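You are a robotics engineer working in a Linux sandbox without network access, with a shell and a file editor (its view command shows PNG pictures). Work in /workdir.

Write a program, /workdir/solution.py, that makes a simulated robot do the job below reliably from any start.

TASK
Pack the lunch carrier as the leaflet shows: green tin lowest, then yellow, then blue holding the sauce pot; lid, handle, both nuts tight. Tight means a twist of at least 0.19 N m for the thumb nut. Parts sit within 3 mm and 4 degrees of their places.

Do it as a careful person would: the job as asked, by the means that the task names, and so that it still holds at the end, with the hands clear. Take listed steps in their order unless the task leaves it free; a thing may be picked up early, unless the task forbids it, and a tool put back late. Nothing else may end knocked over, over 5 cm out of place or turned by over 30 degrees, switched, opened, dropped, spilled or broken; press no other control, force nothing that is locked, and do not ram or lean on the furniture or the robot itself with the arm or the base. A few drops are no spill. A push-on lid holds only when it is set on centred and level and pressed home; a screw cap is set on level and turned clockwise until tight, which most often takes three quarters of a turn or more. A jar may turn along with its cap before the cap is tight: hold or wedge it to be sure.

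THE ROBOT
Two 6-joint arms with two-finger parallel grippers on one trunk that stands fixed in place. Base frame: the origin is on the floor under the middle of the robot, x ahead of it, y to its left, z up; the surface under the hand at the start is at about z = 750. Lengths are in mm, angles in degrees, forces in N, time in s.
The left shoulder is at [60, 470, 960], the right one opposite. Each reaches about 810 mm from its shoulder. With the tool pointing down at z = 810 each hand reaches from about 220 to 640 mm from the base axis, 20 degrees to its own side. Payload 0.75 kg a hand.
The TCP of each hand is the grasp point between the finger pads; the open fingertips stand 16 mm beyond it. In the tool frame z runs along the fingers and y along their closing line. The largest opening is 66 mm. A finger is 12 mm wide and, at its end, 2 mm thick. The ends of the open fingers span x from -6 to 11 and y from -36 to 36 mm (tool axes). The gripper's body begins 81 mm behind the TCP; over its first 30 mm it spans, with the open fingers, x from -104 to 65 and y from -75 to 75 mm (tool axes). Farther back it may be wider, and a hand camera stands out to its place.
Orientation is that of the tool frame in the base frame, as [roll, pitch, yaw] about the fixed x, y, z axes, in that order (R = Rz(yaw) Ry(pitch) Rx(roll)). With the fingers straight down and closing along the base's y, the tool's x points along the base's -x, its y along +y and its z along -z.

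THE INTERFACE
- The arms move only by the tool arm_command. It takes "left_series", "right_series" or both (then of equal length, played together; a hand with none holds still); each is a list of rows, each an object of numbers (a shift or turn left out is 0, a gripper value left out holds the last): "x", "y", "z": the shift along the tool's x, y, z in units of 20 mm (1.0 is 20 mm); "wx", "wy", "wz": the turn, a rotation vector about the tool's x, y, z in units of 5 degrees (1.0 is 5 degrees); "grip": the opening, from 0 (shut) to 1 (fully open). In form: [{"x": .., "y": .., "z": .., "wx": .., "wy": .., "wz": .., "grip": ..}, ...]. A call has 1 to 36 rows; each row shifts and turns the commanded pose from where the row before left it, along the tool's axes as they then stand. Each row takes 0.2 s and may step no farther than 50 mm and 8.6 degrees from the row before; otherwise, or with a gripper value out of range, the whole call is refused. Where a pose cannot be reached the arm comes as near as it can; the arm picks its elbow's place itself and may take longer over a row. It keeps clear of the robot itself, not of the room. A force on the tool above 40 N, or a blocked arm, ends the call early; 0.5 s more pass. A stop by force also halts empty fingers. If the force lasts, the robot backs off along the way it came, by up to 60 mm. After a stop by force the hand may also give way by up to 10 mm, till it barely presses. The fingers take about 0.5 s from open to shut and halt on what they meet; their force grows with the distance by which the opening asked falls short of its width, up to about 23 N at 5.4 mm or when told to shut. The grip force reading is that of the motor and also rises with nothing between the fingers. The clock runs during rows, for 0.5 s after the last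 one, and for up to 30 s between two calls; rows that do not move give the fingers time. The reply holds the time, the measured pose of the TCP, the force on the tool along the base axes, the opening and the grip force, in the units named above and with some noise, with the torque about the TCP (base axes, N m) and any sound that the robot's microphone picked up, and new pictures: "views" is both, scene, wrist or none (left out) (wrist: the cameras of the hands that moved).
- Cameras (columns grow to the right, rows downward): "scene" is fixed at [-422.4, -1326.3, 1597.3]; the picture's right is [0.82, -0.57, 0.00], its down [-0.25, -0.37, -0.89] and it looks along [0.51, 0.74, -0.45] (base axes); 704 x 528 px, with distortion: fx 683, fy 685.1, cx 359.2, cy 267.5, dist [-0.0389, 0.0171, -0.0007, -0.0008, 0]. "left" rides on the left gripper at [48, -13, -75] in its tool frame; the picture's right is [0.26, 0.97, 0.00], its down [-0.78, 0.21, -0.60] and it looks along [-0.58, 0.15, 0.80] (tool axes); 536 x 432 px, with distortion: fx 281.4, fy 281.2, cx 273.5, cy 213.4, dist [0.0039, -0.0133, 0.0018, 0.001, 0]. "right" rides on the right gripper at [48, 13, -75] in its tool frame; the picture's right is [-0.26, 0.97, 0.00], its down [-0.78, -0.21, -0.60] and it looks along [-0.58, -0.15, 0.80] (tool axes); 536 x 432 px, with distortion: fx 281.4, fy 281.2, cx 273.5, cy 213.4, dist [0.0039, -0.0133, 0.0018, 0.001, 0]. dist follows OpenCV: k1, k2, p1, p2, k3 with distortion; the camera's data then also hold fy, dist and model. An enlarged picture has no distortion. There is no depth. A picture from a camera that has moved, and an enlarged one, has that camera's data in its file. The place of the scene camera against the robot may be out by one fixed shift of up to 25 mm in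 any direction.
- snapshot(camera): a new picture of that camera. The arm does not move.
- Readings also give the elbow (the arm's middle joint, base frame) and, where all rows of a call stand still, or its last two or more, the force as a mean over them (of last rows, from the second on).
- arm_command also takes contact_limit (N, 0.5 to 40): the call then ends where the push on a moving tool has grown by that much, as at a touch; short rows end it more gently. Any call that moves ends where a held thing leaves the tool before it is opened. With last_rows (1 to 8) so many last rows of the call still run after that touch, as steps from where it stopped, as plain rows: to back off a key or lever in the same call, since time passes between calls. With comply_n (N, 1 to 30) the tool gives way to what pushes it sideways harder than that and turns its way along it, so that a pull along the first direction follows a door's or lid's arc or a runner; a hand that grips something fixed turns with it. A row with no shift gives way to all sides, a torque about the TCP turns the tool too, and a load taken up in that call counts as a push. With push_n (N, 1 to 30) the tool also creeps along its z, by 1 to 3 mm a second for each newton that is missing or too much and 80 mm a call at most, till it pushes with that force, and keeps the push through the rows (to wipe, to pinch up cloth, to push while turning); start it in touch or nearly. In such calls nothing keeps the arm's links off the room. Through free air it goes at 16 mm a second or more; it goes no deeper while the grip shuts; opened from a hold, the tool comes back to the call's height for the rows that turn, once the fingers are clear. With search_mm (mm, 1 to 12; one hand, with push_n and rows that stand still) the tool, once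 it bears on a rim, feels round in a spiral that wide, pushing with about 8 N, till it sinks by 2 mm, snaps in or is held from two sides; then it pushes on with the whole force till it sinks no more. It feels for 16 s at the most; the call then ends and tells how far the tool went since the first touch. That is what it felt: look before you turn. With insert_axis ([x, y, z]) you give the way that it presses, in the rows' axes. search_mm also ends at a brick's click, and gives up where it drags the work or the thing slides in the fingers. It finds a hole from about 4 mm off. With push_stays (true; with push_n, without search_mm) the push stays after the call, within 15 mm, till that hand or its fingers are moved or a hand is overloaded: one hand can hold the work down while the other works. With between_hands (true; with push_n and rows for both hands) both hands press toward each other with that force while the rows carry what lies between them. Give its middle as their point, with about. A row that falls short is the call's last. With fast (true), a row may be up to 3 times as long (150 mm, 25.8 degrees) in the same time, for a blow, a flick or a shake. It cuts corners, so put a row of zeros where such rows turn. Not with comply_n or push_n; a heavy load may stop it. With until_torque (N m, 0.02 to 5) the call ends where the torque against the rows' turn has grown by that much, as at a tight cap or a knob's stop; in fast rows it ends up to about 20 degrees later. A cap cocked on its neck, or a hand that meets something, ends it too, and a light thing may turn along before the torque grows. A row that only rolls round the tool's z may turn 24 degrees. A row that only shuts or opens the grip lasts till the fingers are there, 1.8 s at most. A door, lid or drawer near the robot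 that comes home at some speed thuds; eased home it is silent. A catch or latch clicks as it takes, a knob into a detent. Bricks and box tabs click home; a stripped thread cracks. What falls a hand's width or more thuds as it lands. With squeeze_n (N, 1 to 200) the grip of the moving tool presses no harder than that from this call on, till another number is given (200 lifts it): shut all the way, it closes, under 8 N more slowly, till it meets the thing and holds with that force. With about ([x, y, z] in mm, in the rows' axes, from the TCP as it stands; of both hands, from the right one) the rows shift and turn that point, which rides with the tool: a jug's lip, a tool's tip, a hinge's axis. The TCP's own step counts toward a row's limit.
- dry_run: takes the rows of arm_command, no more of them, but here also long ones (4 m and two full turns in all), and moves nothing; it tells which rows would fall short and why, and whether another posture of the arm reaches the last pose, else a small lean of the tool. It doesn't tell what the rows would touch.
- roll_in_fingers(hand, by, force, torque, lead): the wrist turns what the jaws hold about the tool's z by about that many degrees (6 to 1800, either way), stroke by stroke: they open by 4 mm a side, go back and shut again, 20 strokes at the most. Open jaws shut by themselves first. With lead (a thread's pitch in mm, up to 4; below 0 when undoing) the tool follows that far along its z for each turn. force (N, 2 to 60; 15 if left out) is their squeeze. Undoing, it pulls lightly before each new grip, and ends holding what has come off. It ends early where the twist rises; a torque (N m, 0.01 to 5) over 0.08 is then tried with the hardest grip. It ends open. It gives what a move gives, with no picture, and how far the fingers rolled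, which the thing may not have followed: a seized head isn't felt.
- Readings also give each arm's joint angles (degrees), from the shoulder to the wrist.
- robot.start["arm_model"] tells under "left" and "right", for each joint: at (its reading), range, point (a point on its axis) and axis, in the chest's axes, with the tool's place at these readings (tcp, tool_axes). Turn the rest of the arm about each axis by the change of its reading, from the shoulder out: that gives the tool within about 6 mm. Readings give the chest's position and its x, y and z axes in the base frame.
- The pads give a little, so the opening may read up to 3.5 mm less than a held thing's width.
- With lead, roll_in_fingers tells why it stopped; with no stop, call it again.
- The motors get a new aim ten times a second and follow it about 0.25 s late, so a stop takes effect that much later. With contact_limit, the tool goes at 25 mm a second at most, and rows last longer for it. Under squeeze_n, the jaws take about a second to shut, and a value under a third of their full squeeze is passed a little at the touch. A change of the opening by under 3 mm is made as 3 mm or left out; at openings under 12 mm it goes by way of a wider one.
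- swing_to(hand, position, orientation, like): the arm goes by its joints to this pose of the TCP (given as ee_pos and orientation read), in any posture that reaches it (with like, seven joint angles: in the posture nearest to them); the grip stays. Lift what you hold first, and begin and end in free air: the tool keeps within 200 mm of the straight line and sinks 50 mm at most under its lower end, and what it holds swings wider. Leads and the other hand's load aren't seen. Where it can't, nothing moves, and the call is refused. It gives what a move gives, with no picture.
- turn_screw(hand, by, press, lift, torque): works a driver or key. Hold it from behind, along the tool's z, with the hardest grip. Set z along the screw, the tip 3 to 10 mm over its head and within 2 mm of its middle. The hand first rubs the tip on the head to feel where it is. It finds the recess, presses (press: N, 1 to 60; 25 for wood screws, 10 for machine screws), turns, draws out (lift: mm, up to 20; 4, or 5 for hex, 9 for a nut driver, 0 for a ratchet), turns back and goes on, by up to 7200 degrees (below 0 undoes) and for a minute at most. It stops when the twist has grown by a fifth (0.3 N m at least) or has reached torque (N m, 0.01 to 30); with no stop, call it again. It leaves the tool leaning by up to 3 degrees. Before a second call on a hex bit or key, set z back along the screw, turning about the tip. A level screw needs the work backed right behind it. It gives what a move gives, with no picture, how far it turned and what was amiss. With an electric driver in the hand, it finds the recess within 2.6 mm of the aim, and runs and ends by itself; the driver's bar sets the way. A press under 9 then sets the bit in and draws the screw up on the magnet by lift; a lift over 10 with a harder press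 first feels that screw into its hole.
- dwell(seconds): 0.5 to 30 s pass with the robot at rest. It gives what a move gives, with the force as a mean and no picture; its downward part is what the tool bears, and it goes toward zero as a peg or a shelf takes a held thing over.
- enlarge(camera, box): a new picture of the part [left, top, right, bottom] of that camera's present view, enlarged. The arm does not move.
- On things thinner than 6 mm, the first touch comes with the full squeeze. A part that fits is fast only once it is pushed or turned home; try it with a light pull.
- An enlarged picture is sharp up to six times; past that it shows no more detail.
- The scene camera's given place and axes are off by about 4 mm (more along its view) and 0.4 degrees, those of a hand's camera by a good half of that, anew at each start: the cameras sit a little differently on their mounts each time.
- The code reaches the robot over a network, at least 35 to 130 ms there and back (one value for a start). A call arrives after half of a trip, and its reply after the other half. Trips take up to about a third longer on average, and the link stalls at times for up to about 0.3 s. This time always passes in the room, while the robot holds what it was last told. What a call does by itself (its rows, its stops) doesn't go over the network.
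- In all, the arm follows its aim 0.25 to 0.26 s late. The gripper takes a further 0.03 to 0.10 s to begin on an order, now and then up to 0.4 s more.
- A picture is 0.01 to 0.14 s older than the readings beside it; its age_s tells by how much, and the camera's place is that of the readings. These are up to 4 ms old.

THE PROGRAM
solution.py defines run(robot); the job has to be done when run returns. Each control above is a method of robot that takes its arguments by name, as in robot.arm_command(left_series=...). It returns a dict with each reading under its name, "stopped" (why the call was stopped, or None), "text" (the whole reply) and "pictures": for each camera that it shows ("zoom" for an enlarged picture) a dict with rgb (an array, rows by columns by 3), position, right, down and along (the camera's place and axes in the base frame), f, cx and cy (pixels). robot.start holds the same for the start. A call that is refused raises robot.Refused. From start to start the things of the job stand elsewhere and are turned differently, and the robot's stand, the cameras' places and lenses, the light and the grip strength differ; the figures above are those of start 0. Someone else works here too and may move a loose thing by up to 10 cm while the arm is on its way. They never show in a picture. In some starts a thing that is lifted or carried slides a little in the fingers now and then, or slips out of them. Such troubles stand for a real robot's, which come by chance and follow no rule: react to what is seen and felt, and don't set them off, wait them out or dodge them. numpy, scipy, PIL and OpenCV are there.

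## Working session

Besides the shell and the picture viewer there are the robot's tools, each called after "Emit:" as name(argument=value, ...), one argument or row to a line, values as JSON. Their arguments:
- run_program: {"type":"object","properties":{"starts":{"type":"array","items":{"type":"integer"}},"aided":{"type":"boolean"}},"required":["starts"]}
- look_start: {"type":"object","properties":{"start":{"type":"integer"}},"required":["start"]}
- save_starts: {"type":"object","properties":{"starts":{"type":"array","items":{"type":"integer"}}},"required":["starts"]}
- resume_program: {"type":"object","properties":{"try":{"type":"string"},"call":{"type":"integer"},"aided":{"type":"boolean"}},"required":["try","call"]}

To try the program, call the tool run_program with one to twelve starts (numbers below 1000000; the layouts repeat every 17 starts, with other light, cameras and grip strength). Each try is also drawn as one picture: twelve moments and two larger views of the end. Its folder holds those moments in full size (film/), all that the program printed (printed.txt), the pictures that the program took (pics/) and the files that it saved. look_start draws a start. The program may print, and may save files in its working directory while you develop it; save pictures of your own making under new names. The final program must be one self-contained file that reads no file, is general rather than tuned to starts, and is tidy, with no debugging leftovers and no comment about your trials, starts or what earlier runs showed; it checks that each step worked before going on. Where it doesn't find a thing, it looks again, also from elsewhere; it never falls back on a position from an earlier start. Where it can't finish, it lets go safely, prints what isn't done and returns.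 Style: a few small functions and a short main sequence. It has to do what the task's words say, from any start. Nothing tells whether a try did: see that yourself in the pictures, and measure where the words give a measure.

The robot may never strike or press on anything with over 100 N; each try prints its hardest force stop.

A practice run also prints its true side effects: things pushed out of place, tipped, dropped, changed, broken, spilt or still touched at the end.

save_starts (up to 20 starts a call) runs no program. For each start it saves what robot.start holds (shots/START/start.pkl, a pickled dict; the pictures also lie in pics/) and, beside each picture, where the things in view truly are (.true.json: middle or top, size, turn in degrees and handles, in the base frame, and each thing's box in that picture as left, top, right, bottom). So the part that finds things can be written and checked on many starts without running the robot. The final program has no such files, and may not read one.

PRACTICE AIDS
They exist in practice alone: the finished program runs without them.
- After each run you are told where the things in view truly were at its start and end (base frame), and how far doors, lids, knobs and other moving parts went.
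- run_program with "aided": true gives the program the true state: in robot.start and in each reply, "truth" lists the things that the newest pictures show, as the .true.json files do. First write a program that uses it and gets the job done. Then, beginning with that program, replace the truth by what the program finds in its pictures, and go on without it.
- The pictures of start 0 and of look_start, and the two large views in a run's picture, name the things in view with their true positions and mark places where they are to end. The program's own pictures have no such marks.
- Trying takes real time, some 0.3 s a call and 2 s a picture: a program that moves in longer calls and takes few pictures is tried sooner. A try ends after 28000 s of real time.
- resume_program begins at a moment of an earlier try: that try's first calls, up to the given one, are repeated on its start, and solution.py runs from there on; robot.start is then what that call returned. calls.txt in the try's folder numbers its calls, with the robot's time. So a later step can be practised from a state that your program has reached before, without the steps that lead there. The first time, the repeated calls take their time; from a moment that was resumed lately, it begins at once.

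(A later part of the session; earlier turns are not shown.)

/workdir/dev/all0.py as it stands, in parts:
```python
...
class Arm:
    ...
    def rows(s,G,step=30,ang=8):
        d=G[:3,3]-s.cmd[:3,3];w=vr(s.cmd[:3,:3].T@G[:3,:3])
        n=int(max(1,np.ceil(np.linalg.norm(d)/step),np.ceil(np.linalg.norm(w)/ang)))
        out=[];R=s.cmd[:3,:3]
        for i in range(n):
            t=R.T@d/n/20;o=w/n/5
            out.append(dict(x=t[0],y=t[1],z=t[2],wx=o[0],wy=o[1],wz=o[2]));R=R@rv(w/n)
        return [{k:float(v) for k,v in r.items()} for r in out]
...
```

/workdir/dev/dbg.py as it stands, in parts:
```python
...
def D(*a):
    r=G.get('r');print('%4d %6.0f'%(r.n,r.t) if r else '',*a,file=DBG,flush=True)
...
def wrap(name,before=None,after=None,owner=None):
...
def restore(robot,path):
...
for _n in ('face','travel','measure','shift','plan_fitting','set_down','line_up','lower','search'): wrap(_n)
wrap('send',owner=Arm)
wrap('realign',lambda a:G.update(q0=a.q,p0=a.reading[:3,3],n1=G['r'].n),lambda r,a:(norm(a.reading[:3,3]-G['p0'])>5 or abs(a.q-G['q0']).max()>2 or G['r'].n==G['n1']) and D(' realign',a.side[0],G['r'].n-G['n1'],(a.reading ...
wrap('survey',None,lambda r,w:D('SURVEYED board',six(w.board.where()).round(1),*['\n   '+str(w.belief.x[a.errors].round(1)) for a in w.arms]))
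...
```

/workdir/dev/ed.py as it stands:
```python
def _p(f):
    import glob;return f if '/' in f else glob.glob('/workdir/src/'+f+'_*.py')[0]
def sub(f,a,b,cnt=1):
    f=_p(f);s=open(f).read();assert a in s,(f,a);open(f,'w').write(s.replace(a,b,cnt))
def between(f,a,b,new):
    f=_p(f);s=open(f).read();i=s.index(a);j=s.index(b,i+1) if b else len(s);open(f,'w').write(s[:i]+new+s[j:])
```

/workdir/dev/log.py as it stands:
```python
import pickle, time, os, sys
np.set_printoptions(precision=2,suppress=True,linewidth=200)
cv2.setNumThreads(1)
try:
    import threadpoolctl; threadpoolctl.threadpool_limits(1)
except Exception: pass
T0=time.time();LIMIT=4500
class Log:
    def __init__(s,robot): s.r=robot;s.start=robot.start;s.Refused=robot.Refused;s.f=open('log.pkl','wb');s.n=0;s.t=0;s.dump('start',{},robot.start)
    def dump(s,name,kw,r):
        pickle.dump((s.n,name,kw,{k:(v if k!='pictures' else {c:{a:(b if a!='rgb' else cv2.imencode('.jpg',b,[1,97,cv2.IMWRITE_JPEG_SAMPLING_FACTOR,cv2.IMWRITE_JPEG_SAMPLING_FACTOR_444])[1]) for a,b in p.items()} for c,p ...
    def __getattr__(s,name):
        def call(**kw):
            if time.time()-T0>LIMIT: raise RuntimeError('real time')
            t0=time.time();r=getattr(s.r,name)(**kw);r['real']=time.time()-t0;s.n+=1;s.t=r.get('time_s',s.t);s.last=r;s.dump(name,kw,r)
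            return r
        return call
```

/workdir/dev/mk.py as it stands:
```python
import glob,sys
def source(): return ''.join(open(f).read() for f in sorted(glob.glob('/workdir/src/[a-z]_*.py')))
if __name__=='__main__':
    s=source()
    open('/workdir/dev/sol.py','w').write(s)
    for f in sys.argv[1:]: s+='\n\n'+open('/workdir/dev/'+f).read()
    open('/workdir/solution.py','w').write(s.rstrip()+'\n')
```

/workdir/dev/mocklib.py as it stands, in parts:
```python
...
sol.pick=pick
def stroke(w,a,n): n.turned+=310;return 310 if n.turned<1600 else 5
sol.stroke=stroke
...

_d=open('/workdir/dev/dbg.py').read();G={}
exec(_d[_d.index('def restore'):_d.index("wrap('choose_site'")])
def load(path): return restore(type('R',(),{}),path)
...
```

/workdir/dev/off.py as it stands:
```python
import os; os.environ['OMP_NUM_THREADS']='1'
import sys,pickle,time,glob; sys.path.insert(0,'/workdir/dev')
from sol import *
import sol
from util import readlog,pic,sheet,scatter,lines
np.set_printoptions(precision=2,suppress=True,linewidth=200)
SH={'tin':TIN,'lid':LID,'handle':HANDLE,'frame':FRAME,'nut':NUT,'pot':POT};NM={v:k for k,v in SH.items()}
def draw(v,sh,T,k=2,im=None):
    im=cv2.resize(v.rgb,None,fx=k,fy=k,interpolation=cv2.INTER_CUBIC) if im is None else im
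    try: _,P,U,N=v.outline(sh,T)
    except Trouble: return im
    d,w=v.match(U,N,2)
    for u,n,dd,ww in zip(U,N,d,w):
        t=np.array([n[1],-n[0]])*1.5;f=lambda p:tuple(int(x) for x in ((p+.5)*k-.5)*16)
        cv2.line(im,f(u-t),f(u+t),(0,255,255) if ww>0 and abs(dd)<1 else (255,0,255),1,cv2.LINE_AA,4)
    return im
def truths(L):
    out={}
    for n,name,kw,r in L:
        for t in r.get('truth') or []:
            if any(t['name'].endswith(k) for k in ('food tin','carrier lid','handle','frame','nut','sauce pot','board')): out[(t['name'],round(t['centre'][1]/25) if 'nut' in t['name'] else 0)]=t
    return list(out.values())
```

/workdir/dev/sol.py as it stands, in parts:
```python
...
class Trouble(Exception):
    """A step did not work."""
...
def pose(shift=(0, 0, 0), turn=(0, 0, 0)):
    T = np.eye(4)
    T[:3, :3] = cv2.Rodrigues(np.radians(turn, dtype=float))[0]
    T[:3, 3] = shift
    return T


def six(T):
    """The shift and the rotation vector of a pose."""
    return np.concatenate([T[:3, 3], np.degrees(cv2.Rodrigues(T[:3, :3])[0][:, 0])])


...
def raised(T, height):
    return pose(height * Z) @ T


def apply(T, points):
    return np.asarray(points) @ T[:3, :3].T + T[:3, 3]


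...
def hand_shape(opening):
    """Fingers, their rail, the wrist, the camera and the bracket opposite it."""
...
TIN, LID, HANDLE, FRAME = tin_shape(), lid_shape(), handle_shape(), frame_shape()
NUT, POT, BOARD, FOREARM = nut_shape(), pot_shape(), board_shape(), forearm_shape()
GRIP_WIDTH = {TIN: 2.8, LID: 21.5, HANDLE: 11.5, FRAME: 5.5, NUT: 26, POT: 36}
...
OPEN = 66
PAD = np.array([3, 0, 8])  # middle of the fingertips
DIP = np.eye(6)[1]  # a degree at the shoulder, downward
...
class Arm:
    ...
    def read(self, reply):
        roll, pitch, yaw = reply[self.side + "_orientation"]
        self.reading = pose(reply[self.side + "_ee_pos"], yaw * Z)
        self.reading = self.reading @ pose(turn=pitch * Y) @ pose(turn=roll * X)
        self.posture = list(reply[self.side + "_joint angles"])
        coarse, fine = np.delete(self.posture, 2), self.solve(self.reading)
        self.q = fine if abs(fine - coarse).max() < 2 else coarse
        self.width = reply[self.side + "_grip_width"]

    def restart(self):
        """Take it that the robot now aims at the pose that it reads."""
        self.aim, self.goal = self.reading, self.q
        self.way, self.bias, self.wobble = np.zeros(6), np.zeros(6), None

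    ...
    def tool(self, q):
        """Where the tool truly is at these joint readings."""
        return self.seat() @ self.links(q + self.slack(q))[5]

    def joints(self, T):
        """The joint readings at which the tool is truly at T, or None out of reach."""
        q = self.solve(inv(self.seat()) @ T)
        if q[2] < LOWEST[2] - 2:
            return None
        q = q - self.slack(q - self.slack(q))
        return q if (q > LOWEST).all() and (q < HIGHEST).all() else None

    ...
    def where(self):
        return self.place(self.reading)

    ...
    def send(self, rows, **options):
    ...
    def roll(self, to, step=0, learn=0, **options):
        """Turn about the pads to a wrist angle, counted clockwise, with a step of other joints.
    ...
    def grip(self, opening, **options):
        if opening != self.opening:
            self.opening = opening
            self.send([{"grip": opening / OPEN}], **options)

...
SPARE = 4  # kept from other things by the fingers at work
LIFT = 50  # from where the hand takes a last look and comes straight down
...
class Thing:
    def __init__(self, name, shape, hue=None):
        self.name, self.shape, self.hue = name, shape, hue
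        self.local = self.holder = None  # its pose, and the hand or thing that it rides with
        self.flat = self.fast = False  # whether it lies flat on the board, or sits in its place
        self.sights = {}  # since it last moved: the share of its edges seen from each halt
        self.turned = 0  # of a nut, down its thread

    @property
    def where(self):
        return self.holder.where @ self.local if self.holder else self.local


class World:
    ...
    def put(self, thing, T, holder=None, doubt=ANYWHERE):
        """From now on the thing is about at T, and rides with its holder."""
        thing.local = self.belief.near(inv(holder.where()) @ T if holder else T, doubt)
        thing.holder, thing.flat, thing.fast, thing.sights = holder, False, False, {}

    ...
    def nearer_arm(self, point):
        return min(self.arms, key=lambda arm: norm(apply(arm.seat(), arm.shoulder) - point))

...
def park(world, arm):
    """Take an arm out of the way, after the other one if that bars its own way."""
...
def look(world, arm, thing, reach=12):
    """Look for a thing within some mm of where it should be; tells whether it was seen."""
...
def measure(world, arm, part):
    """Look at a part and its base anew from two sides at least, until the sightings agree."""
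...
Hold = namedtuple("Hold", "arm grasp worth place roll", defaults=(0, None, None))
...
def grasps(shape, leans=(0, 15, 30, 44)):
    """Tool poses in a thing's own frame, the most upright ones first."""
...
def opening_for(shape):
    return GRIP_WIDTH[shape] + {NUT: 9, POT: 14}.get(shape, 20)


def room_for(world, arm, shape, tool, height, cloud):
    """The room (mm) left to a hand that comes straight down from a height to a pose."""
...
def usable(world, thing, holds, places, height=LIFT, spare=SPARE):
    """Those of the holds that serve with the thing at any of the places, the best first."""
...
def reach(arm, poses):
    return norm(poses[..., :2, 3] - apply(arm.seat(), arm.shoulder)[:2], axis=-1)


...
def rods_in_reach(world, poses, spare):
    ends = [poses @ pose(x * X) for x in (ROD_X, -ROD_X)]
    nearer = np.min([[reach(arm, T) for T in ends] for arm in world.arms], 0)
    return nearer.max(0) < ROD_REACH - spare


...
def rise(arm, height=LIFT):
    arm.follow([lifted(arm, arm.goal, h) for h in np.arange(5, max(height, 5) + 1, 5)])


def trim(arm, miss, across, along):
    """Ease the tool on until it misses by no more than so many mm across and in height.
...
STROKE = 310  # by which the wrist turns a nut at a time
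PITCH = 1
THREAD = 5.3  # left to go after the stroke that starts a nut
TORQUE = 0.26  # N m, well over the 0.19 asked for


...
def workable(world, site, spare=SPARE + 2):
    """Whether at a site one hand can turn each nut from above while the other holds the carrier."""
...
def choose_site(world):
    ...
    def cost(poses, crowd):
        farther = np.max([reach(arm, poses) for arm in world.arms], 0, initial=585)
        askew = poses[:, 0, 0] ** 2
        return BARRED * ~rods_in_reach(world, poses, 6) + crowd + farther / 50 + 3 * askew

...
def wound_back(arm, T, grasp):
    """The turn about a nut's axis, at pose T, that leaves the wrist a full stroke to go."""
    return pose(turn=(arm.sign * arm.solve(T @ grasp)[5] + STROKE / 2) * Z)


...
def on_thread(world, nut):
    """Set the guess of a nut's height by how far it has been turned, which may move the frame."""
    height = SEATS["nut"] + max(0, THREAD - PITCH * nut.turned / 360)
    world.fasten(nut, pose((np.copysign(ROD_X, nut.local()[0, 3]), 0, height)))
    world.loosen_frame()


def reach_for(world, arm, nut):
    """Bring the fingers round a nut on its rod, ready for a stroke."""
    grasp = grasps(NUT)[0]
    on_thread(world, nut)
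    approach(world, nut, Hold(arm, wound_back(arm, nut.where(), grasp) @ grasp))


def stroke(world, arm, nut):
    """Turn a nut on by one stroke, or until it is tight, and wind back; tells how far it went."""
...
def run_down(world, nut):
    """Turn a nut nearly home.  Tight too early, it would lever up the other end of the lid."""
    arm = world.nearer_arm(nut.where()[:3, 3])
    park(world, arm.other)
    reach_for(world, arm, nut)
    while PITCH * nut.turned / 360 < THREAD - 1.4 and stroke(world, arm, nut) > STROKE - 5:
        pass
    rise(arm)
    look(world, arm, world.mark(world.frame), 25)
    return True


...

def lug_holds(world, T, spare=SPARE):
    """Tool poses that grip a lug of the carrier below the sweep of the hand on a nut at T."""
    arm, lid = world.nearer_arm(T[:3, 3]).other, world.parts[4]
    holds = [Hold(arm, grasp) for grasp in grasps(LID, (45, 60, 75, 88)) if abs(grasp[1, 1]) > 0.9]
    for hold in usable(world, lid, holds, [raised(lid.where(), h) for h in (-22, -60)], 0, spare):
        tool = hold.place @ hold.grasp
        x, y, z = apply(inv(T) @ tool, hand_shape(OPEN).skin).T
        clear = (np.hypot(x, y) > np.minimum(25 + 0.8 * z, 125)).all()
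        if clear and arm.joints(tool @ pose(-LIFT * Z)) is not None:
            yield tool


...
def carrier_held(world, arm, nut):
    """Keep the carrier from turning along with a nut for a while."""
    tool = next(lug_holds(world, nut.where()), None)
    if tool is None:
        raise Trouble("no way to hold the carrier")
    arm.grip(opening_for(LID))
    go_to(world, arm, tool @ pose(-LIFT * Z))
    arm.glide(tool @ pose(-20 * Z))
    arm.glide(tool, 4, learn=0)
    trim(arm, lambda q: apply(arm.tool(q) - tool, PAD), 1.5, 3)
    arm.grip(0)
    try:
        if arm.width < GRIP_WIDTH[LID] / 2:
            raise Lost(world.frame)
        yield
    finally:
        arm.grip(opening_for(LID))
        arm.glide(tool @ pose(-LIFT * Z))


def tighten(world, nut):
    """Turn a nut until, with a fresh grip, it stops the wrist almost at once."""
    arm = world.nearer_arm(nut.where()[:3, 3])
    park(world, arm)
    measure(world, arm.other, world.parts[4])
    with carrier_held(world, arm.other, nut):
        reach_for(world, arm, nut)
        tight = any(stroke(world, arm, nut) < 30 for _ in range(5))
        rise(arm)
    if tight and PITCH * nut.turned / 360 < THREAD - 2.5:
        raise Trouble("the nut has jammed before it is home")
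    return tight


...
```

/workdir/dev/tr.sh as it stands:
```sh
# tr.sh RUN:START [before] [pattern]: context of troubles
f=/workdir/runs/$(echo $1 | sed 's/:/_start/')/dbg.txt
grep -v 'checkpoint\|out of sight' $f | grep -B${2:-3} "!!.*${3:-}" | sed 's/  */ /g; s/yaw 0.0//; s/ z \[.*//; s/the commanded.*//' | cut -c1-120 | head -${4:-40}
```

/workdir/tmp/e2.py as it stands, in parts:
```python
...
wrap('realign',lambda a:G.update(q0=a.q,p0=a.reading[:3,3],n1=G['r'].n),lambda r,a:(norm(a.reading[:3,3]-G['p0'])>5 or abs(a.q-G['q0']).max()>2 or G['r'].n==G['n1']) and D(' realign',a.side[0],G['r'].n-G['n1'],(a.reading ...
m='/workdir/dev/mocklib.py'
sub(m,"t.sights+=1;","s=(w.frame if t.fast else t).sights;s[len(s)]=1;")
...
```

```bash
cd /workdir; grep -v 'saw\|checkpoint' runs/041_start97/dbg.txt | sed 's/  */ /g' | cut -c10-110
```

```text
 trimmed in 0 [-0.4 1.1 -0.3] w 41.8
 trimmed in 3 [-0.1 -0.2 -1.5] w 34.6
 roll l q6 155 [454.9 172.4 919. ] w 25.0 F [-2.0, 1.4, 0.6] Mz 0.06
 roll l q6 -155 [455.7 171.2 921.3] w 35.0 F [-0.1, 0.6, -0.7] Mz -0.01
 trimmed in 1 [-1.2 -0.2 0.9] w 35.0
 shut q6 -154.8 aim -154.9 M 0.001 w 24.8 F [-0.3, 1.1, -1.0] -112.0 -159.0
 roll l q6 -11 [452.5 173.4 920.4] w 24.7 F [1.2, 1.2, -0.6] Mz 0.17
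 pre q6 -10.6 aim -10.0 M 0.164 w 24.7 F [1.2, 1.2, -0.6] -112.0 56.0
 roll l q6 -155 [452.4 172.8 919.3] w 34.7 F [4.1, -3.1, -0.1] Mz -0.02
 trimmed in 0 [-0.9 0.3 -0.5] w 34.7
 shut q6 -154.9 aim -155.0 M -0.040 w 25.0 F [3.7, -1.9, 0.4] -112.0 57.0
 roll l q6 -146 [452.6 173.6 919.2] w 25.0 F [-1.4, 0.9, -3.9] Mz 0.15
 fwd q6 -146.0 aim -145.0 M 0.150 w 25.0 F [-1.4, 0.9, -3.9] -112.0 49.0
 roll l q6 -136 [452.5 173.9 919.4] w 24.8 F [-2.5, 1.5, -3.2] Mz 0.06
 fwd q6 -135.7 aim -135.0 M 0.060 w 24.8 F [-2.5, 1.5, -3.2] -112.0 47.0
 roll l q6 -126 [452.4 173.9 919.5] w 24.5 F [-1.2, 1.0, 0.6] Mz 0.14
 fwd q6 -125.9 aim -125.0 M 0.137 w 24.5 F [-1.2, 1.0, 0.6] -112.0 43.0
 roll l q6 -116 [452.4 174.2 919.6] w 24.4 F [0.3, 0.7, -3.4] Mz 0.23
 fwd q6 -116.1 aim -115.0 M 0.229 w 24.4 F [0.3, 0.7, -3.4] -112.0 35.0
 roll l q6 -106 [452.5 174.3 919.7] w 24.4 F [-1.5, 0.3, -2.9] Mz 0.22
 fwd q6 -105.8 aim -105.0 M 0.217 w 24.4 F [-1.5, 0.3, -2.9] -112.0 25.0
 roll l q6 -96 [452.6 174.4 919.8] w 24.4 F [2.0, -0.6, -0.6] Mz 0.24
 fwd q6 -96.1 aim -95.0 M 0.235 w 24.4 F [2.0, -0.6, -0.6] -112.0 15.0
 roll l q6 -86 [452.8 174.2 919.8] w 24.5 F [-0.3, 1.5, -3.9] Mz 0.22
 fwd q6 -86.0 aim -85.0 M 0.215 w 24.5 F [-0.3, 1.5, -3.9] -112.0 6.0
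 roll l q6 -76 [452.9 174.1 919.3] w 24.5 F [-0.2, 0.4, -0.3] Mz 0.24
 fwd q6 -75.9 aim -75.0 M 0.235 w 24.5 F [-0.2, 0.4, -0.3] -112.0 -4.0
 roll l q6 -66 [453. 174. 919.3] w 24.5 F [-0.2, -1.0, 0.2] Mz 0.26
 fwd q6 -65.7 aim -65.0 M 0.252 w 24.5 F [-0.2, -1.0, 0.2] -112.0 -13.0
 roll l q6 -56 [453.1 173.9 919.4] w 24.5 F [-2.1, 0.5, 0.4] Mz 0.25
 fwd q6 -56.3 aim -55.0 M 0.249 w 24.5 F [-2.1, 0.5, 0.4] -112.0 -22.0
 roll l q6 -46 [453.1 173.9 919.7] w 24.5 F [-2.5, 1.9, -3.4] Mz 0.32
 fwd q6 -46.3 aim -45.0 M 0.319 w 24.5 F [-2.5, 1.9, -3.4] -112.0 -32.0
 open q6 -45.1 aim -45.0 M 0.048 w 34.6 F [1.8, -1.5, -0.2] -112.0 -32.0
 shut q6 -45.1 aim -45.0 M 0.011 w 24.6 F [2.3, -1.5, 1.4] -112.0 -32.0
 roll l q6 -47 [453.2 173.8 919.8] w 24.5 F [-5.0, 3.7, -1.0] Mz -0.08
 back q6 -46.8 aim -47.0 M -0.080 w 24.5 F [-5.0, 3.7, -1.0] -112.0 -31.0
 roll l q6 -49 [452.9 173.8 919.8] w 24.5 F [-5.6, 4.2, -0.5] Mz -0.1
 back q6 -48.5 aim -49.0 M -0.098 w 24.5 F [-5.6, 4.2, -0.5] -112.0 -30.0
 roll l q6 -50 [452.8 173.8 919.9] w 24.5 F [2.4, -2.5, 0.6] Mz -0.1
 back q6 -50.3 aim -51.0 M -0.103 w 24.5 F [2.4, -2.5, 0.6] -112.0 -29.0
 roll l q6 -53 [452.1 174.1 920.1] w 24.4 F [-5.9, 5.5, -1.5] Mz -0.14
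 back q6 -52.5 aim -53.0 M -0.136 w 24.4 F [-5.9, 5.5, -1.5] -111.0 -28.0
 roll l q6 -55 [452.2 174.1 920.1] w 24.4 F [-3.4, 3.7, 0.6] Mz -0.2
 back q6 -54.6 aim -55.0 M -0.198 w 24.4 F [-3.4, 3.7, 0.6] -111.0 -27.0
 roll l q6 -56 [452.3 174.1 920.1] w 24.4 F [-0.8, 1.0, -0.6] Mz -0.17
 back q6 -56.2 aim -57.0 M -0.177 w 24.4 F [-0.8, 1.0, -0.6] -111.0 -26.0
 roll l q6 -58 [452.5 174.1 920. ] w 24.4 F [0.0, -0.3, 0.0] Mz -0.15
 back q6 -57.9 aim -59.0 M -0.158 w 24.4 F [0.0, -0.3, 0.0] -111.0 -24.0
 roll l q6 -60 [452.5 174.1 920. ] w 24.4 F [1.9, -1.3, 0.3] Mz -0.19
 back q6 -60.1 aim -61.0 M -0.196 w 24.4 F [1.9, -1.3, 0.3] -111.0 -23.0
 roll l q6 -62 [452.7 174.1 920. ] w 24.5 F [-2.8, 1.9, 0.4] Mz -0.2
 back q6 -62.2 aim -63.0 M -0.207 w 24.5 F [-2.8, 1.9, 0.4] -111.0 -21.0
 roll l q6 -64 [452.6 174. 919.8] w 24.5 F [2.0, 0.0, 0.7] Mz -0.19
 back q6 -63.9 aim -65.0 M -0.195 w 24.5 F [2.0, 0.0, 0.7] -111.0 -19.0
 open q6 -65.0 aim -65.0 M -0.021 w 35.5 F [1.0, -0.9, -1.9] -111.0 -19.0
 shut q6 -65.0 aim -65.0 M -0.012 w 24.5 F [2.2, -1.2, 0.5] -112.0 -19.0
 roll l q6 -63 [452.5 173.7 920. ] w 24.5 F [-5.0, 2.9, -0.6] Mz 0.15
 fwd q6 -62.8 aim -62.0 M 0.144 w 24.5 F [-5.0, 2.9, -0.6] -112.0 -20.0
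 roll l q6 -60 [452.5 173.7 920.1] w 24.4 F [-5.4, 5.9, -0.3] Mz 0.12
 fwd q6 -59.9 aim -59.0 M 0.119 w 24.4 F [-5.4, 5.9, -0.3] -112.0 -21.0
 roll l q6 -57 [452.6 173.7 920.3] w 24.4 F [-5.1, 4.6, -0.3] Mz 0.18
 fwd q6 -57.1 aim -56.0 M 0.175 w 24.4 F [-5.1, 4.6, -0.3] -112.0 -24.0
 roll l q6 -54 [452.7 173.7 920.3] w 24.4 F [-1.9, 1.5, 0.6] Mz 0.19
 fwd q6 -54.2 aim -53.0 M 0.186 w 24.4 F [-1.9, 1.5, 0.6] -112.0 -26.0
 roll l q6 -51 [452.8 173.7 920.3] w 24.5 F [-4.6, 4.8, -0.4] Mz 0.18
 fwd q6 -51.3 aim -50.0 M 0.176 w 24.5 F [-4.6, 4.8, -0.4] -112.0 -29.0
 roll l q6 -48 [452.8 173.6 920.3] w 24.5 F [-4.9, 4.2, 0.6] Mz 0.2
 fwd q6 -48.1 aim -47.0 M 0.196 w 24.5 F [-4.9, 4.2, 0.6] -112.0 -32.0
 roll l q6 -45 [452.9 173.6 920.3] w 24.5 F [-1.7, 1.1, -0.3] Mz 0.2
 fwd q6 -45.5 aim -44.0 M 0.197 w 24.5 F [-1.7, 1.1, -0.3] -112.0 -34.0
 roll l q6 -42 [453. 173.6 920.3] w 24.5 F [-0.9, 1.1, 0.2] Mz 0.21
 fwd q6 -42.5 aim -41.0 M 0.207 w 24.5 F [-0.9, 1.1, 0.2] -112.0 -37.0
 roll l q6 -39 [453.1 173.5 920.3] w 24.5 F [-2.0, 1.6, 0.0] Mz 0.26
 fwd q6 -39.4 aim -38.0 M 0.253 w 24.5 F [-2.0, 1.6, 0.0] -112.0 -40.0
 roll l q6 -36 [453. 173.6 920.1] w 24.5 F [-1.5, 2.8, -0.2] Mz 0.2
 fwd q6 -36.4 aim -35.0 M 0.197 w 24.5 F [-1.5, 2.8, -0.2] -112.0 -43.0
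 roll l q6 -33 [453.1 173.6 920.1] w 24.5 F [-1.5, 1.8, 0.3] Mz 0.2
 fwd q6 -33.5 aim -32.0 M 0.197 w 24.5 F [-1.5, 1.8, 0.3] -112.0 -46.0
 roll l q6 -31 [453.2 173.5 920.1] w 24.5 F [2.0, -0.4, 0.1] Mz 0.24
 fwd q6 -30.5 aim -29.0 M 0.235 w 24.5 F [2.0, -0.4, 0.1] -112.0 -48.0
 roll l q6 -27 [453.5 173.3 920.3] w 24.5 F [1.8, -0.8, 0.3] Mz 0.25
 fwd q6 -27.4 aim -26.0 M 0.246 w 24.5 F [1.8, -0.8, 0.3] -112.0 -51.0
 roll l q6 -24 [453.7 173.3 920.3] w 24.5 F [4.4, -2.2, 3.5] Mz 0.25
 fwd q6 -24.4 aim -23.0 M 0.248 w 24.5 F [4.4, -2.2, 3.5] -112.0 -54.0
 roll l q6 -21 [453.5 173.3 920.3] w 24.5 F [-1.5, 2.0, -0.7] Mz 0.26
 fwd q6 -21.3 aim -20.0 M 0.259 w 24.5 F [-1.5, 2.0, -0.7] -112.0 -57.0
 roll l q6 -18 [453.4 173.5 920.4] w 24.5 F [-4.4, 3.8, -3.1] Mz 0.23
 fwd q6 -18.2 aim -17.0 M 0.228 w 24.5 F [-4.4, 3.8, -3.1] -112.0 -60.0
 roll l q6 -15 [453.3 173.3 920.1] w 24.5 F [2.6, -1.5, -0.1] Mz 0.25
 fwd q6 -15.1 aim -14.0 M 0.246 w 24.5 F [2.6, -1.5, -0.1] -112.0 -63.0
 roll l q6 -12 [453.4 173.2 920.1] w 24.5 F [0.7, 0.0, -1.0] Mz 0.27
 fwd q6 -12.3 aim -11.0 M 0.271 w 24.5 F [0.7, 0.0, -1.0] -112.0 -65.0
 roll l q6 -9 [453.3 173.3 920.1] w 24.5 F [-1.8, 1.6, 0.3] Mz 0.27
 fwd q6 -9.4 aim -8.0 M 0.273 w 24.5 F [-1.8, 1.6, 0.3] -112.0 -68.0
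 roll l q6 -7 [453.7 173.3 920.1] w 24.5 F [5.2, -2.6, 3.7] Mz 0.28
 fwd q6 -6.6 aim -5.0 M 0.280 w 24.5 F [5.2, -2.6, 3.7] -112.0 -71.0
 roll l q6 -3 [453.6 173.3 920.2] w 24.5 F [-2.8, 3.1, 0.7] Mz 0.33
 fwd q6 -3.3 aim -2.0 M 0.331 w 24.5 F [-2.8, 3.1, 0.7] -112.0 -74.0
 roll l q6 -1 [453.6 173.3 920.2] w 24.5 F [-1.6, 1.3, -0.4] Mz 0.27
 fwd q6 -0.5 aim 1.0 M 0.272 w 24.5 F [-1.6, 1.3, -0.4] -112.0 -77.0
```

```bash
cd /workdir; cat > tmp/g.py <<'E'
import pickle,glob,numpy as np,sys
for d in sorted(glob.glob('runs/03[89]_*')):
    f=open(d+'/log.pkl','rb');G={'left':[],'right':[]};M={'left':[],'right':[]};B={'left':[],'right':[]}
    while True:
        try: n,name,kw,r=pickle.load(f)
        except EOFError: break
        s='left' if 'left_series' in kw else 'right';o='right' if s=='left' else 'left'
        if 'until_torque' in kw:
            G[s].append(r[s+'_gripper_force'])
            if r[o+'_gripper_force']<10: M[s].append(r[s+'_torque'][2])
        elif name=='arm_command' and len(kw[s+'_series'])==36 and all(abs(x.get('wz',0))>1.4 and abs(x['x'])+abs(x['y'])<.2 for x in kw[s+'_series'][2:]) and r[s+'_gripper_force']<5: B[s].append(r[s+'_torque'][2])
    print(d[-7:],*['%s %.0f M %.3f(%.3f) back %.3f'%(s[0],np.median(G[s]),np.mean(M[s]),np.std(M[s]),np.mean(B[s])) for s in G if M[s]])
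print(r['text'])
E
python tmp/g.py
```

```text
start68 l 22 M 0.049(0.032) back 0.000 r 22 M 0.051(0.016) back 0.010
start69
start70 l 33 M 0.024(0.020) back -0.030 r 33 M 0.036(0.017) back -0.005
start72 r 24 M 0.044(0.023) back -0.013
start74
start76 r 33 M 0.042(0.032) back -0.010
start78 l 24 M 0.051(0.020) back -0.012 r 24 M 0.058(0.013) back -0.019
start79 r 32 M 0.047(0.019) back -0.004
start80
start82 l 25 M 0.026(0.022) back 0.002 r 25 M 0.050(0.015) back -0.010
start83 l 23 M 0.038(0.009) back -0.024 r 23 M 0.060(0.015) back -0.016
start84 l 23 M 0.046(0.011) back 0.008 r 23 M 0.034(0.026) back 0.010
tart100 l 32 M 0.049(0.015) back -0.013 r 32 M 0.048(0.019) back -0.012
start86 l 32 M 0.046(0.025) back -0.018 r 32 M 0.042(0.028) back -0.013
start88 l 25 M 0.057(0.014) back -0.003 r 25 M 0.045(0.021) back -0.013
start89 r 31 M 0.054(0.021) back -0.008
start90 l 28 M 0.053(0.017) back -0.013 r 28 M 0.063(0.018) back -0.002
start91 r 33 M 0.043(0.022) back -0.005
start92 l 33 M 0.052(0.015) back 0.003 r 33 M 0.037(0.023) back 0.015
start93 r 33 M 0.048(0.021) back -0.022
start94 l 33 M 0.051(0.019) back -0.019 r 33 M 0.048(0.011) back -0.028
start96 l 33 M 0.050(0.015) back -0.015 r 33 M 0.051(0.025) back -0.003
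start97 l 22 M 0.044(0.020) back -0.005
start98 l 30 M 0.032(0.021) back -0.013 r 30 M 0.045(0.023) back -0.008
time_s: 1706.5
left_ee_pos: [412.5, 437.8, 1090.1]
left_orientation: [-179.5, 18.1, 175.4]
left_contact_force: [5.0, 0.2, 1.7]
left_torque: [0.02, 0.1, -0.01]
left_grip_width: 41.8
left_gripper_force: 0.0
left_joint angles: [5.1, -12.7, 0.0, 100.0, 0.4, 74.6, 0.3]
left_elbow: [52.1, 471.0, 1265.9]
right_ee_pos: [413.5, -439.9, 1086.3]
right_orientation: [179.6, 17.0, -176.0]
right_contact_force: [5.4, 0.0, 2.2]
right_torque: [0.03, -0.14, 0.02]
right_grip_width: 35.5
right_gripper_force: 0.0
right_joint angles: [4.8, -11.9, 0.0, 99.7, 0.1, 75.2, 0.7]
right_elbow: [56.9, -470.1, 1265.9]
chest position: [-0.0, -0.1, 959.9]
chest axes: [[1.0, 0.0, 0.0], [0.0, 1.0, 0.0], [0.0, 0.0, 1.0]]
```

```bash
cd /workdir; cat > dev/resume.py <<'E'
w=restore(robot,'/workdir/runs/039_start97/cp_775.pkl')
nut=w.parts[7];arm=w.nearer_arm(nut.where()[:3,3])
def tq(): return round(-np.dot(robot.last[arm.side+'_torque'],arm.reading[:3,2]),3)
def st(tag):
    D(tag,[(t['centre'],t['yaw']) for t in robot.last['truth'] if ('nut' in t['name'] and norm(np.subtract(t['centre'],arm.reading[:3,3]))<60) or 'frame' in t['name']])
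with carrier_held(w,arm.other,nut):
    reach_for(w,arm,nut);stroke(w,arm,nut);st('a')
    for i in range(12):
        by=30 if i else 200
        arm.grip(0);m0=tq();arm.roll(-155+by);ms=[tq()]
        if i==1:
            for k in range(4): arm.send([{}]*5);ms.append(tq())
            D(robot.last['text'][:400])
        D('stroke',i,m0,ms,arm.width,arm.other.width)
        arm.grip(opening_for(NUT));arm.roll(-155,learn=.5);on_thread(w,nut);look(w,arm,nut);st('truth')
        trim(arm, lambda q: apply(arm.tool(q) - nut.where() @ grasps(NUT)[0], PAD), 1.3, 1.5)
E
python dev/mk.py log.py dbg.py
```

```text
(no output)
```

Emit:
resume_program(
  try="039_start97",
  call=775,
  aided=true,
)

```text
start 97: the program ran to its end; ended at 1786 s after 98 calls; force stops 0; side effects: none; picture: runs/042_start97/film.png
truly, at the start (base frame, mm): carrier frame middle [530.0, 100.0, 839.0], turned -90.0 degrees; green food tin middle [523.0, 278.0, 779.0], turned 5.0 degrees; yellow food tin middle [450.0, -85.0, 779.0], turned -90.0 degrees; blue food tin middle [461.0, 514.0, 779.0], turned -8.0 degrees; red sauce pot middle [437.0, 404.0, 769.0], turned 118.0 degrees; carrier lid middle [593.0, -222.0, 768.0], turned 72.0 degrees; carrier handle middle [388.0, 90.0, 781.0], turned -90.0 degrees; thumb nut middle [565.0, -35.0, 765.0], turned -90.0 degrees; thumb nut middle [439.0, 137.0, 765.0], turned -34.0 degrees; long bamboo board middle [495.0, 100.0, 754.0], turned -90.0 degrees; rice crumb middle [657.0, -32.0, 753.0], turned 120.0 degrees; rice crumb middle [662.0, -76.0, 753.0], turned -90.0 degrees; rice crumb middle [690.0, -52.0, 753.0], turned -20.0 degrees; lunch leaflet middle [713.0, 115.0, 874.0], turned -90.0 degrees; rice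 crumb middle [722.0, -64.0, 753.0], turned -170.0 degrees
truly, at the end (base frame, mm): carrier frame middle [428.0, 110.0, 839.0], turned -113.0 degrees; green food tin middle [428.0, 109.0, 787.0], turned -113.0 degrees; yellow food tin middle [429.0, 110.0, 825.0], turned -113.0 degrees; blue food tin middle [428.0, 110.0, 863.0], turned -112.0 degrees; carrier lid middle [428.0, 111.0, 889.0], turned 68.0 degrees; carrier handle middle [428.0, 110.0, 922.0], turned -112.0 degrees; thumb nut middle [402.0, 47.0, 915.0], turned 96.0 degrees; thumb nut middle [455.0, 173.0, 914.0], turned -102.0 degrees; long bamboo board middle [496.0, 99.0, 754.0], turned -90.0 degrees; lunch leaflet middle [713.0, 115.0, 874.0], turned -90.0 degrees; rice crumb middle [657.0, -32.0, 753.0], turned 120.0 degrees; rice crumb middle [650.0, -98.0, 753.0], turned 50.0 degrees; rice crumb middle [662.0, -76.0, 753.0], turned -90.0 degrees; rice crumb middle [690.0, -52.0, 753.0], turned -20.0 degrees; rice crumb middle [722.0, -64.0, 753.0], turned -170.0 degrees; dish rag middle [769.0, 414.0, 753.0], its own corners [[670.0, 520.0, 754.0], [752.0, 272.0, 754.0], [862.0, 309.0, 755.0], [784.0, 554.0, 753.0]], 99% lying open
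```

```bash
cd /workdir; grep -v 'saw\|checkpoint\|roll' runs/042_start97/dbg.txt | sed 's/  */ /g; s/np.float64//g' | cut -c1-130
```

```text
 784 1664 trimmed in 4 [-0.3 0.4 -0.7] w 41.8
 790 1671 trimmed in 0 [ 0.4 -0.4 0.6] w 34.6
 797 1691 trimmed in 0 [-0.8 0.9 -1.5] w 35.0
 797 1691 a [([428.0, 111.0, 839.0], -112.0), ([453.0, 174.0, 914.0], -160.0)]
 799 1699 stroke 0 -0.058 [(0.174)] 24.7 21.8
 802 1706 truth [([428.0, 111.0, 839.0], -113.0), ([453.0, 174.0, 914.0], 2.0)]
 806 1710 trimmed in 4 [ 0.3 0.3 -1.6] w 34.7
 812 1719 time_s: 1718.8
left_ee_pos: [452.1, 173.5, 926.6]
left_orientation: [-179.0, 0.0, -92.0]
left_contact_force: [1.3, -2.8, -0.5]
left_mean force: [0.78, -1.81, 0.05]
left_torque: [-0.11, -0.04, 0.13]
left_grip_width: 24.4
left_gripper_force: 21.6
left_joint angles: [37.3, 28.8, 0.0, 74.3, -0.6, 76.1, 125.4]
left_elbow: [217.0, 351.1, 1194.0]
right_ee_pos: [396.1, 44.4, 869.5]
right_orientation: [171
 812 1719 stroke 1 0.011 [(0.212), (0.142), (0.121), (0.141), (0.132)] 24.4 21.8
 815 1721 truth [([427.0, 111.0, 839.0], -113.0), ([453.0, 174.0, 914.0], -15.0)]
 816 1723 trimmed in 1 [ 0.3 0.2 -1.4] w 35.4
 818 1725 stroke 2 0.049 [(0.239)] 24.5 21.8
 821 1728 truth [([428.0, 111.0, 839.0], -113.0), ([453.0, 174.0, 914.0], -43.0)]
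 822 1729 trimmed in 1 [ 0.3 -0.5 -0.9] w 35.5
 824 1732 stroke 3 0.047 [(0.252)] 24.5 21.8
 827 1734 truth [([427.0, 111.0, 839.0], -113.0), ([453.0, 174.0, 914.0], -69.0)]
 827 1734 trimmed in 0 [ 0.4 -1. 0.1] w 34.6
 829 1737 stroke 4 -0.021 [(0.281)] 24.5 21.8
 832 1740 truth [([427.0, 111.0, 839.0], -113.0), ([453.0, 174.0, 914.0], -72.0)]
 833 1741 trimmed in 1 [-0.5 0.1 1. ] w 35.5
 835 1744 stroke 5 0.049 [(0.089)] 24.5 21.8
 838 1746 truth [([427.0, 111.0, 839.0], -113.0), ([453.0, 174.0, 914.0], -79.0)]
 838 1746 trimmed in 0 [ 0.3 0.9 -0.4] w 34.6
 840 1749 stroke 6 0.042 [(0.222)] 24.7 21.8
 843 1752 truth [([428.0, 110.0, 839.0], -113.0), ([454.0, 174.0, 913.0], -98.0)]
 845 1754 trimmed in 2 [-1.1 -0.1 1.4] w 34.7
 847 1757 stroke 7 0.023 [(0.272)] 24.6 21.8
 850 1759 truth [([428.0, 110.0, 839.0], -113.0), ([454.0, 174.0, 913.0], -101.0)]
 851 1761 trimmed in 1 [-0. -0.7 0.6] w 34.6
 853 1763 stroke 8 -0.019 [(0.302)] 24.5 21.8
 856 1766 truth [([428.0, 110.0, 839.0], -113.0), ([454.0, 174.0, 913.0], -101.0)]
 856 1766 trimmed in 0 [ 0.3 -0. -0.1] w 34.6
 858 1769 stroke 9 0.059 [(0.33)] 24.5 21.8
 861 1771 truth [([428.0, 110.0, 839.0], -113.0), ([454.0, 174.0, 913.0], -102.0)]
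 861 1771 trimmed in 0 [-0.6 0.4 -0.3] w 34.6
 863 1775 stroke 10 0.08 [(0.321)] 24.5 21.8
 866 1777 truth [([428.0, 110.0, 839.0], -113.0), ([454.0, 174.0, 913.0], -102.0)]
 866 1777 trimmed in 0 [-0.6 0.5 -0.6] w 34.6
 868 1780 stroke 11 0.02 [(0.323)] 24.5 21.8
 871 1782 truth [([428.0, 110.0, 839.0], -113.0), ([454.0, 174.0, 913.0], -102.0)]
 871 1782 trimmed in 0 [-1. 1.3 -0.2] w 34.6
```

```bash
cd /workdir; cat > tmp/t5.py <<'E'
import sys; sys.path.insert(0,'/workdir/dev')
from mocklib import *
w=load('runs/039_start97/cp_835.pkl');lid=w.parts[4]
print(six(w.frame.where()))
for nut in w.parts[6:]:
    T=nut.where();arm=w.nearer_arm(T[:3,3]).other;print(T[:3,3],'holder',arm.side,[reach(a,T) for a in w.arms],len(list(lug_holds(w,T))))
    cloud=w.cloud(lid,*w.arms)
    for g in grasps(LID,(45,60,75,88)):
        if abs(g[1,1])>.9:
            for h in (-22,-60):
                tool=raised(lid.where(),h)@g;q=arm.joints(tool)
                if q is not None:
                    x,y,z=apply(inv(T)@tool,hand_shape(OPEN).skin).T
                    print(h,tool[:3,3].round(),tool[:3,2].round(2),tool[2,0].round(1),q.round(),room_for(w,arm,LID,tool,0,cloud),(np.hypot(x,y)-np.minimum(25+.8*z,125)).min().round(),arm.joints(tool@pose(-LIFT*Z)) is not None)
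for c in ((430,116),(430,0),(480,-170),(323,54)):
    print(c,[y for y in range(-150,-29,5) if workable(w,pose((*c,758),y*Z),SPARE)])
E
python tmp/t5.py
```

```text
[440.47 108.58 758.01  -0.03   0.02  59.57]
[406.45  50.47 908.06] holder right [np.float64(543.1178727968168), np.float64(626.6201909802171)] 0
-22 [407.  49. 879.] [ 0.36  0.61 -0.71] -0.7 [ 55.  36.  84.  11.  16. -17.] 0 -114.0 True
-60 [404.  45. 835.] [ 0.44  0.75 -0.5 ] 0.9 [ 55.  40.  96. 163.  17.  12.] 0 6.0 True
-22 [472. 162. 878.] [ 0.44  0.75 -0.5 ] -0.9 [ 56.  61.  43.  11.  16. -15.] 0 -92.0 False
-60 [406.  47. 840.] [ 0.44  0.75 -0.5 ] -0.9 [  55.   40.   95.  162.   16. -167.] 0 -44.0 True
[474.91 167.3  906.9 ] holder right [np.float64(511.62756467999293), np.float64(761.8107719040577)] 0
-22 [407.  49. 879.] [ 0.36  0.61 -0.71] -0.7 [ 55.  36.  84.  11.  16. -17.] 0 12.0 True
-60 [404.  45. 835.] [ 0.44  0.75 -0.5 ] 0.9 [ 55.  40.  96. 163.  17.  12.] 0 134.0 True
-22 [472. 162. 878.] [ 0.44  0.75 -0.5 ] -0.9 [ 56.  61.  43.  11.  16. -15.] 0 -72.0 False
-60 [406.  47. 840.] [ 0.44  0.75 -0.5 ] -0.9 [  55.   40.   95.  162.   16. -167.] 0 85.0 True
(430, 116) [-150, -145, -140, -135, -115, -110, -105, -100]
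(430, 0) [-100, -95, -90, -85]
(480, -170) [-85, -80, -75, -70, -65, -50, -45, -40, -35, -30]
(323, 54) [-125, -110, -105, -100, -95, -90, -85, -80, -75, -70]
```

```bash
cd /workdir; cat > tmp/t5.py <<'E'
import sys; sys.path.insert(0,'/workdir/dev')
from mocklib import *
w=load('runs/039_start97/cp_835.pkl');lid=w.parts[4]
def lug2(world,T,leans,spare,hs=(-22,-60)):
    arm, lid = world.nearer_arm(T[:3, 3]).other, world.parts[4]
    holds = [Hold(arm, grasp) for grasp in grasps(LID, leans) if abs(grasp[1, 1]) > 0.9]
    for hold in usable(world, lid, holds, [raised(lid.where(), h) for h in hs], 0, spare):
        tool = hold.place @ hold.grasp
        x, y, z = apply(inv(T) @ tool, hand_shape(OPEN).skin).T
        clear = (np.hypot(x, y) > np.minimum(25 + 0.8 * z, 125)).all()
        if clear and arm.joints(tool @ pose(-LIFT * Z)) is not None:
            return True
print(' '*12+''.join('%-10d'%y for y in range(-140,-39,20)))
for c,bx in (((430,116),495),((430,0),495),((440,10),495),((380,-20),395),((393,38),445),((480,-170),540),((498,-188),540),((323,54),387)):
    w.put(w.board,pose((bx,0,758)));rows=['','','']
    for y in range(-140,-39,2):
        w.put(w.frame,pose((*c,758),y*Z));Ts=[n.where() for n in w.parts[6:]]
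        rows[0]+='#' if rods_in_reach(w,w.frame.where(),0) else '+' if all(w.nearer_arm(T[:3,3]).joints(raised(T@wound_back(w.nearer_arm(T[:3,3]),T,grasps(NUT)[0])@grasps(NUT)[0],LIFT)) is not None for T in Ts) else '.'
        rows[1]+='.#'[all(lug2(w,T,(45,60,75,88),4) for T in Ts)]
        rows[2]+='.#'[all(lug2(w,T,tuple(range(28,89,6)),2) for T in Ts)]
    for r,n in zip(rows,(str(c),'old','new')): print('%-12s'%n+r)
E
time python tmp/t5.py
```

```text
            -140      -120      -100      -80       -60       -40       
(430, 116)  #######################+++++++.....................
old         #####........######################................
new         ######......#######################................
(430, 0)    ...............++++###########++++++...............
old         .........#################################.........
new         ........###################################........
(440, 10)   ..............+++++##+++++++.......................
old         ........###################################........
new         ........###################################........
(380, -20)  ......+++++########################################
old         .####.....#############################.....#######
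new         #####.....##############################....#######
(393, 38)   ###########################+++++++.................
old         ######.....##############################..........
new         #######...################################.........
(480, -170) .....................+++++++#######################
old         .........................##############......######
new         .........................###############....#######
(498, -188) .......................++++++######################
old         .............................###########....#######
new         .............................###########.....######
(323, 54)   ##########################################+++++++++
old         .......##......######################......######..
new         .......###....##########################...######..
real	2m40.037s
user	2m39.842s
sys	0m0.104s
```

```bash
cd /workdir; cat > tmp/e3.py <<'E'
import sys; sys.path.insert(0,'dev')
from ed import *
sub('d','''        self.width = reply[self.side + "_grip_width"]
''','''        self.width = reply[self.side + "_grip_width"]
        self.twist = -self.reading[:3, 2] @ reply[self.side + "_torque"]
''')
sub('d','''                self.aim, self.goal = self.reading, self.q
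                return''','''                self.aim, self.goal, self.twist = self.reading, self.q, options["until_torque"]
                return''')
sub('f','''        self.turned = 0  # of a nut, down its thread
''','''        self.turned, self.twists = 0, []  # of a nut: its turn so far, and what each stroke took
''')
sub('k','''TORQUE = 0.26  # N m, well over the 0.19 asked for
''','''SNUG, TIGHT, UTMOST = 0.2, 0.26, 0.42  # N m as read; tight leaves a margin over 0.19 for noise
''')
between('k','''def stroke(''','''    arm.grip(opening_for(NUT))''','''def snug(nut):
    return any(twist > 0.75 * SNUG for twist in nut.twists[-3:])


def tight(nut):
    return sum(twist > TIGHT for twist in nut.twists[-6:]) > 1


def stroke(world, arm, nut):
    """Turn a nut on, note the twist that this takes, and wind back.

    A snug nut gets short strokes, as it rolls out of fingers that slip on it for long.
    """
    lead = DIP * np.degrees(PITCH * STROKE / 360 / reach(arm, nut.where()))
    turn, lead, limit = (30, 0, UTMOST) if snug(nut) else (STROKE, lead, SNUG)
    arm.grip(0)
    if abs(arm.width + 1.5 - GRIP_WIDTH[NUT]) > 2.5:
        raise Trouble("the fingers have missed the nut")
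    arm.roll(turn - STROKE / 2, lead, until_torque=limit)
    nut.turned += arm.sign * arm.goal[5] + STROKE / 2
    nut.twists.append(arm.twist)
''')
sub('k',''' 1.3, 1.5)
    return turn
''',''' 1.3, 1.5)
''')
sub('k','''and stroke(world, arm, nut) > STROKE - 5:
        pass''','''and not snug(nut):
        stroke(world, arm, nut)''')
sub('k','''def lug_holds(world, T, spare=SPARE):''','''def lug_holds(world, T, spare, askew=0):''')
sub('k','''    holds = [Hold(arm, grasp) for grasp in grasps(LID, (45, 60, 75, 88)) if abs(grasp[1, 1]) > 0.9]
''','''    holds = [Hold(arm, pose(grasp[:3, 3], askew * Z) @ pose(-grasp[:3, 3]) @ grasp)
             for grasp in grasps(LID, (45, 60, 75, 88)) if abs(grasp[1, 1]) > 0.9]
''')
sub('k','''    tool = next(lug_holds(world, nut.where()), None)
''','''    tool = next((tool for askew in (0, 7, -7, 14, -14)
                 for tool in lug_holds(world, nut.where(), SPARE, askew)), None)
''')
between('k','''    """Turn a nut until, with''',None,'''    """Turn a nut until two strokes have taken the full twist."""
    arm = world.nearer_arm(nut.where()[:3, 3])
    park(world, arm)
    measure(world, arm.other, world.parts[4])
    with carrier_held(world, arm.other, nut):
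        reach_for(world, arm, nut)
        for _ in takewhile(lambda _: not tight(nut), range(20)):
            stroke(world, arm, nut)
        rise(arm)
    if not tight(nut):
        raise Trouble("the nut does not get tight")
    if PITCH * nut.turned / 360 < THREAD - 2.5:
        raise Trouble("the nut has jammed before it is home")
    return True


''')
sub('k','farther / 50 + 3 * askew','farther / 25 + 3 * askew')
sub('/workdir/dev/mocklib.py',"n.turned+=310;return 310 if n.turned<1600 else 5","n.turned+=310;n.twists.append(.3*(n.turned>1600))")
sub('/workdir/dev/dbg.py',"wrap('send',owner=Arm)","wrap('send',owner=Arm)\nwrap('stroke',None,lambda r,w,a,n:D(' stroke %.0f %.2f'%(n.turned,n.twists[-1])))")
E
python tmp/e3.py; sh dev/tr.sh 039:90 7; echo; sh dev/tr.sh 039:91 6 "" 60; echo;  sh dev/tr.sh 039:93 4; grep -h RECOVER runs/039_start9[013]/dbg.txt | cut -c1-70
```

```text
 162 375 held 5.7
 166 381 let go 5.4
 169 385 saw frame l 0.58/269 n 1 [314.3 49.6 755.9] err [-3.3 -3.5 -2.1] yaw 2.6 tilt 2.0/0
 173 397 saw nut r 0.93/102 n 5 flat [409. -79.9 758. ] err [-0. -4.9 0. ]  tilt 0.0/0
 174 397 saw nut r 0.92/102 n 5 flat [355.9 -43.7 758. ] err [-0.1 -4.7 0. ]  tilt 0.0/0
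 175 397 no fit FRAME [314. 50. 756.] 0.37/343
 177 399 no fit FRAME [314. 50. 756.] 0.39/342
 177 399 !! shift lost the frame

 178 397 trimmed in 2 [-0.4 -0.3 -0.9] w 26.0
 181 402 held 5.5
 185 410 let go 5.3
 188 414 saw frame r 0.62/212 n 1 flat [ 469.1 -187.8 758. ] err [-3.9 -8.8 -0. ] yaw -3.1 tilt 0.0/0
 191 420 REFUSED [0.4 3.8 1. 0.1 0. 2.1] frame r 0.59/337 n 1 flat [ 469.1 -187.8 758. ] err [-3.9 -8.8 -0. ] yaw -3.1 t
 193 423 REFUSED [0.4 3.6 0.7 0.1 0.1 2.2] frame r 0.59/337 n 1 flat [ 469.1 -187.8 758. ] err [-3.9 -8.8 -0. ] yaw -3.1
 193 423 !! shift lost the frame
--
 572 1154 saw lid l 0.77/73 n 2 [ 469.6 -185.2 878.8] err [-8.5 -9.2 -0.2] yaw -0.5 tilt 0.1/0
 573 1154 saw frame l 0.59/165 n 2 flat [ 469. -185.5 758. ] err [-8. -9.5 -0. ] yaw -1.4 tilt 0.0/0
 574 1154 saw handle l 0.65/133 n 2 [ 469.7 -185.3 898.6] err [-8. -9.2 -0.7] yaw -1.1 tilt 0.8/0
 574 1154 off_seat handle [1.1 0. 0.8]
 575 1159 PICK nut right lean 0 [ 2. -3. 19.] -> [ 491. -250. 907. -0. 0. -11.]
 581 1176 no fit NUT [ 573. -294. 758.] 0.00/84
 581 1176 !! pick lost the nut
--
 733 1536 saw lid l 0.77/85 n 5 [ 471.6 -182.1 878.6] err [-8.4 -9.1 -0.4] yaw -1.3 tilt 0.1/0
 734 1536 saw frame l 0.66/126 n 5 flat [ 470.8 -182.1 758. ] err [-8.2 -9.1 -0. ] yaw -1.3 tilt 0.0/0
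 735 1536 no fit NUT [ 447. -139. 945.] 0.22/73
 737 1544 saw lid l 0.82/100 n 6 [ 471.6 -182. 878.6] err [-8.4 -9. -0.4] yaw -1.3 tilt 0.2/0
 738 1544 saw frame l 0.70/149 n 6 flat [ 470.8 -182.1 758. ] err [-8.2 -9.1 -0. ] yaw -1.4 tilt 0.0/0
 739 1544 no fit NUT [ 447. -139. 945.] 0.20/74
 739 1544 !! measure lost the nut
 739 1544 off_seat nut [21.3 38.3 13.2]
 746 1562 let go 24.2
 749 1565 no fit NUT [448. -56. 758.] 0.32/34
 749 1565 !! set_down lost the nut
--
 778 1632 held 24.9
 783 1648 let go 24.2
 786 1651 saw nut r 0.86/84 n 1 flat [ 561. -281. 758.] err [-10. -11. 0.]  tilt 0.0/0
 786 1651 PICK nut right lean 0 [-3. 1. 19.] -> [ 449. -118. 907. -0. -0. 109.]
 789 1657 saw nut r 0.90/102 n 2 flat [ 560.8 -281.1 758. ] err [-10.2 -11.1 0. ]  tilt 0.0/0
 795 1666 trimmed in 4 [ 0.9 -0. -1. ] w 35.2
 798 1671 !! send the right arm stopped: stopped in row 6 (right hand): the held thing left the tool; 

 101 231 no fit TIN [536. 181. 758.] 0.13/270
 102 231 saw sauce pot l 0.82/173 n 2 flat [401.1 218.6 758. ] err [ 1.1 -3.4 0.5]  tilt 0.0/0
 103 231 saw blue tin l 0.76/269 n 6 flat [533.1 350.6 758. ] err [ 2.1 -3.4 0.3] yaw -0.3 tilt 0.0/0
 105 236 no fit TIN [536. 181. 758.] 0.10/269
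 105 236 !! choose_site lost the green tin
 177    399 == checkpoint RECOVER lost the frame cpu 65 unknowns 372
 193    423 == checkpoint RECOVER lost the frame cpu 73 unknowns 384
 581   1176 == checkpoint RECOVER lost the nut cpu 183 unknowns 948
 739   1544 == checkpoint RECOVER lost the nut cpu 232 unknowns 1236
 749   1565 == checkpoint RECOVER lost the nut cpu 233 unknowns 1254
 798   1671 == checkpoint RECOVER the right arm stopped: stopped in ro
 105    236 == checkpoint RECOVER lost the green tin cpu 48 unknowns 2
```

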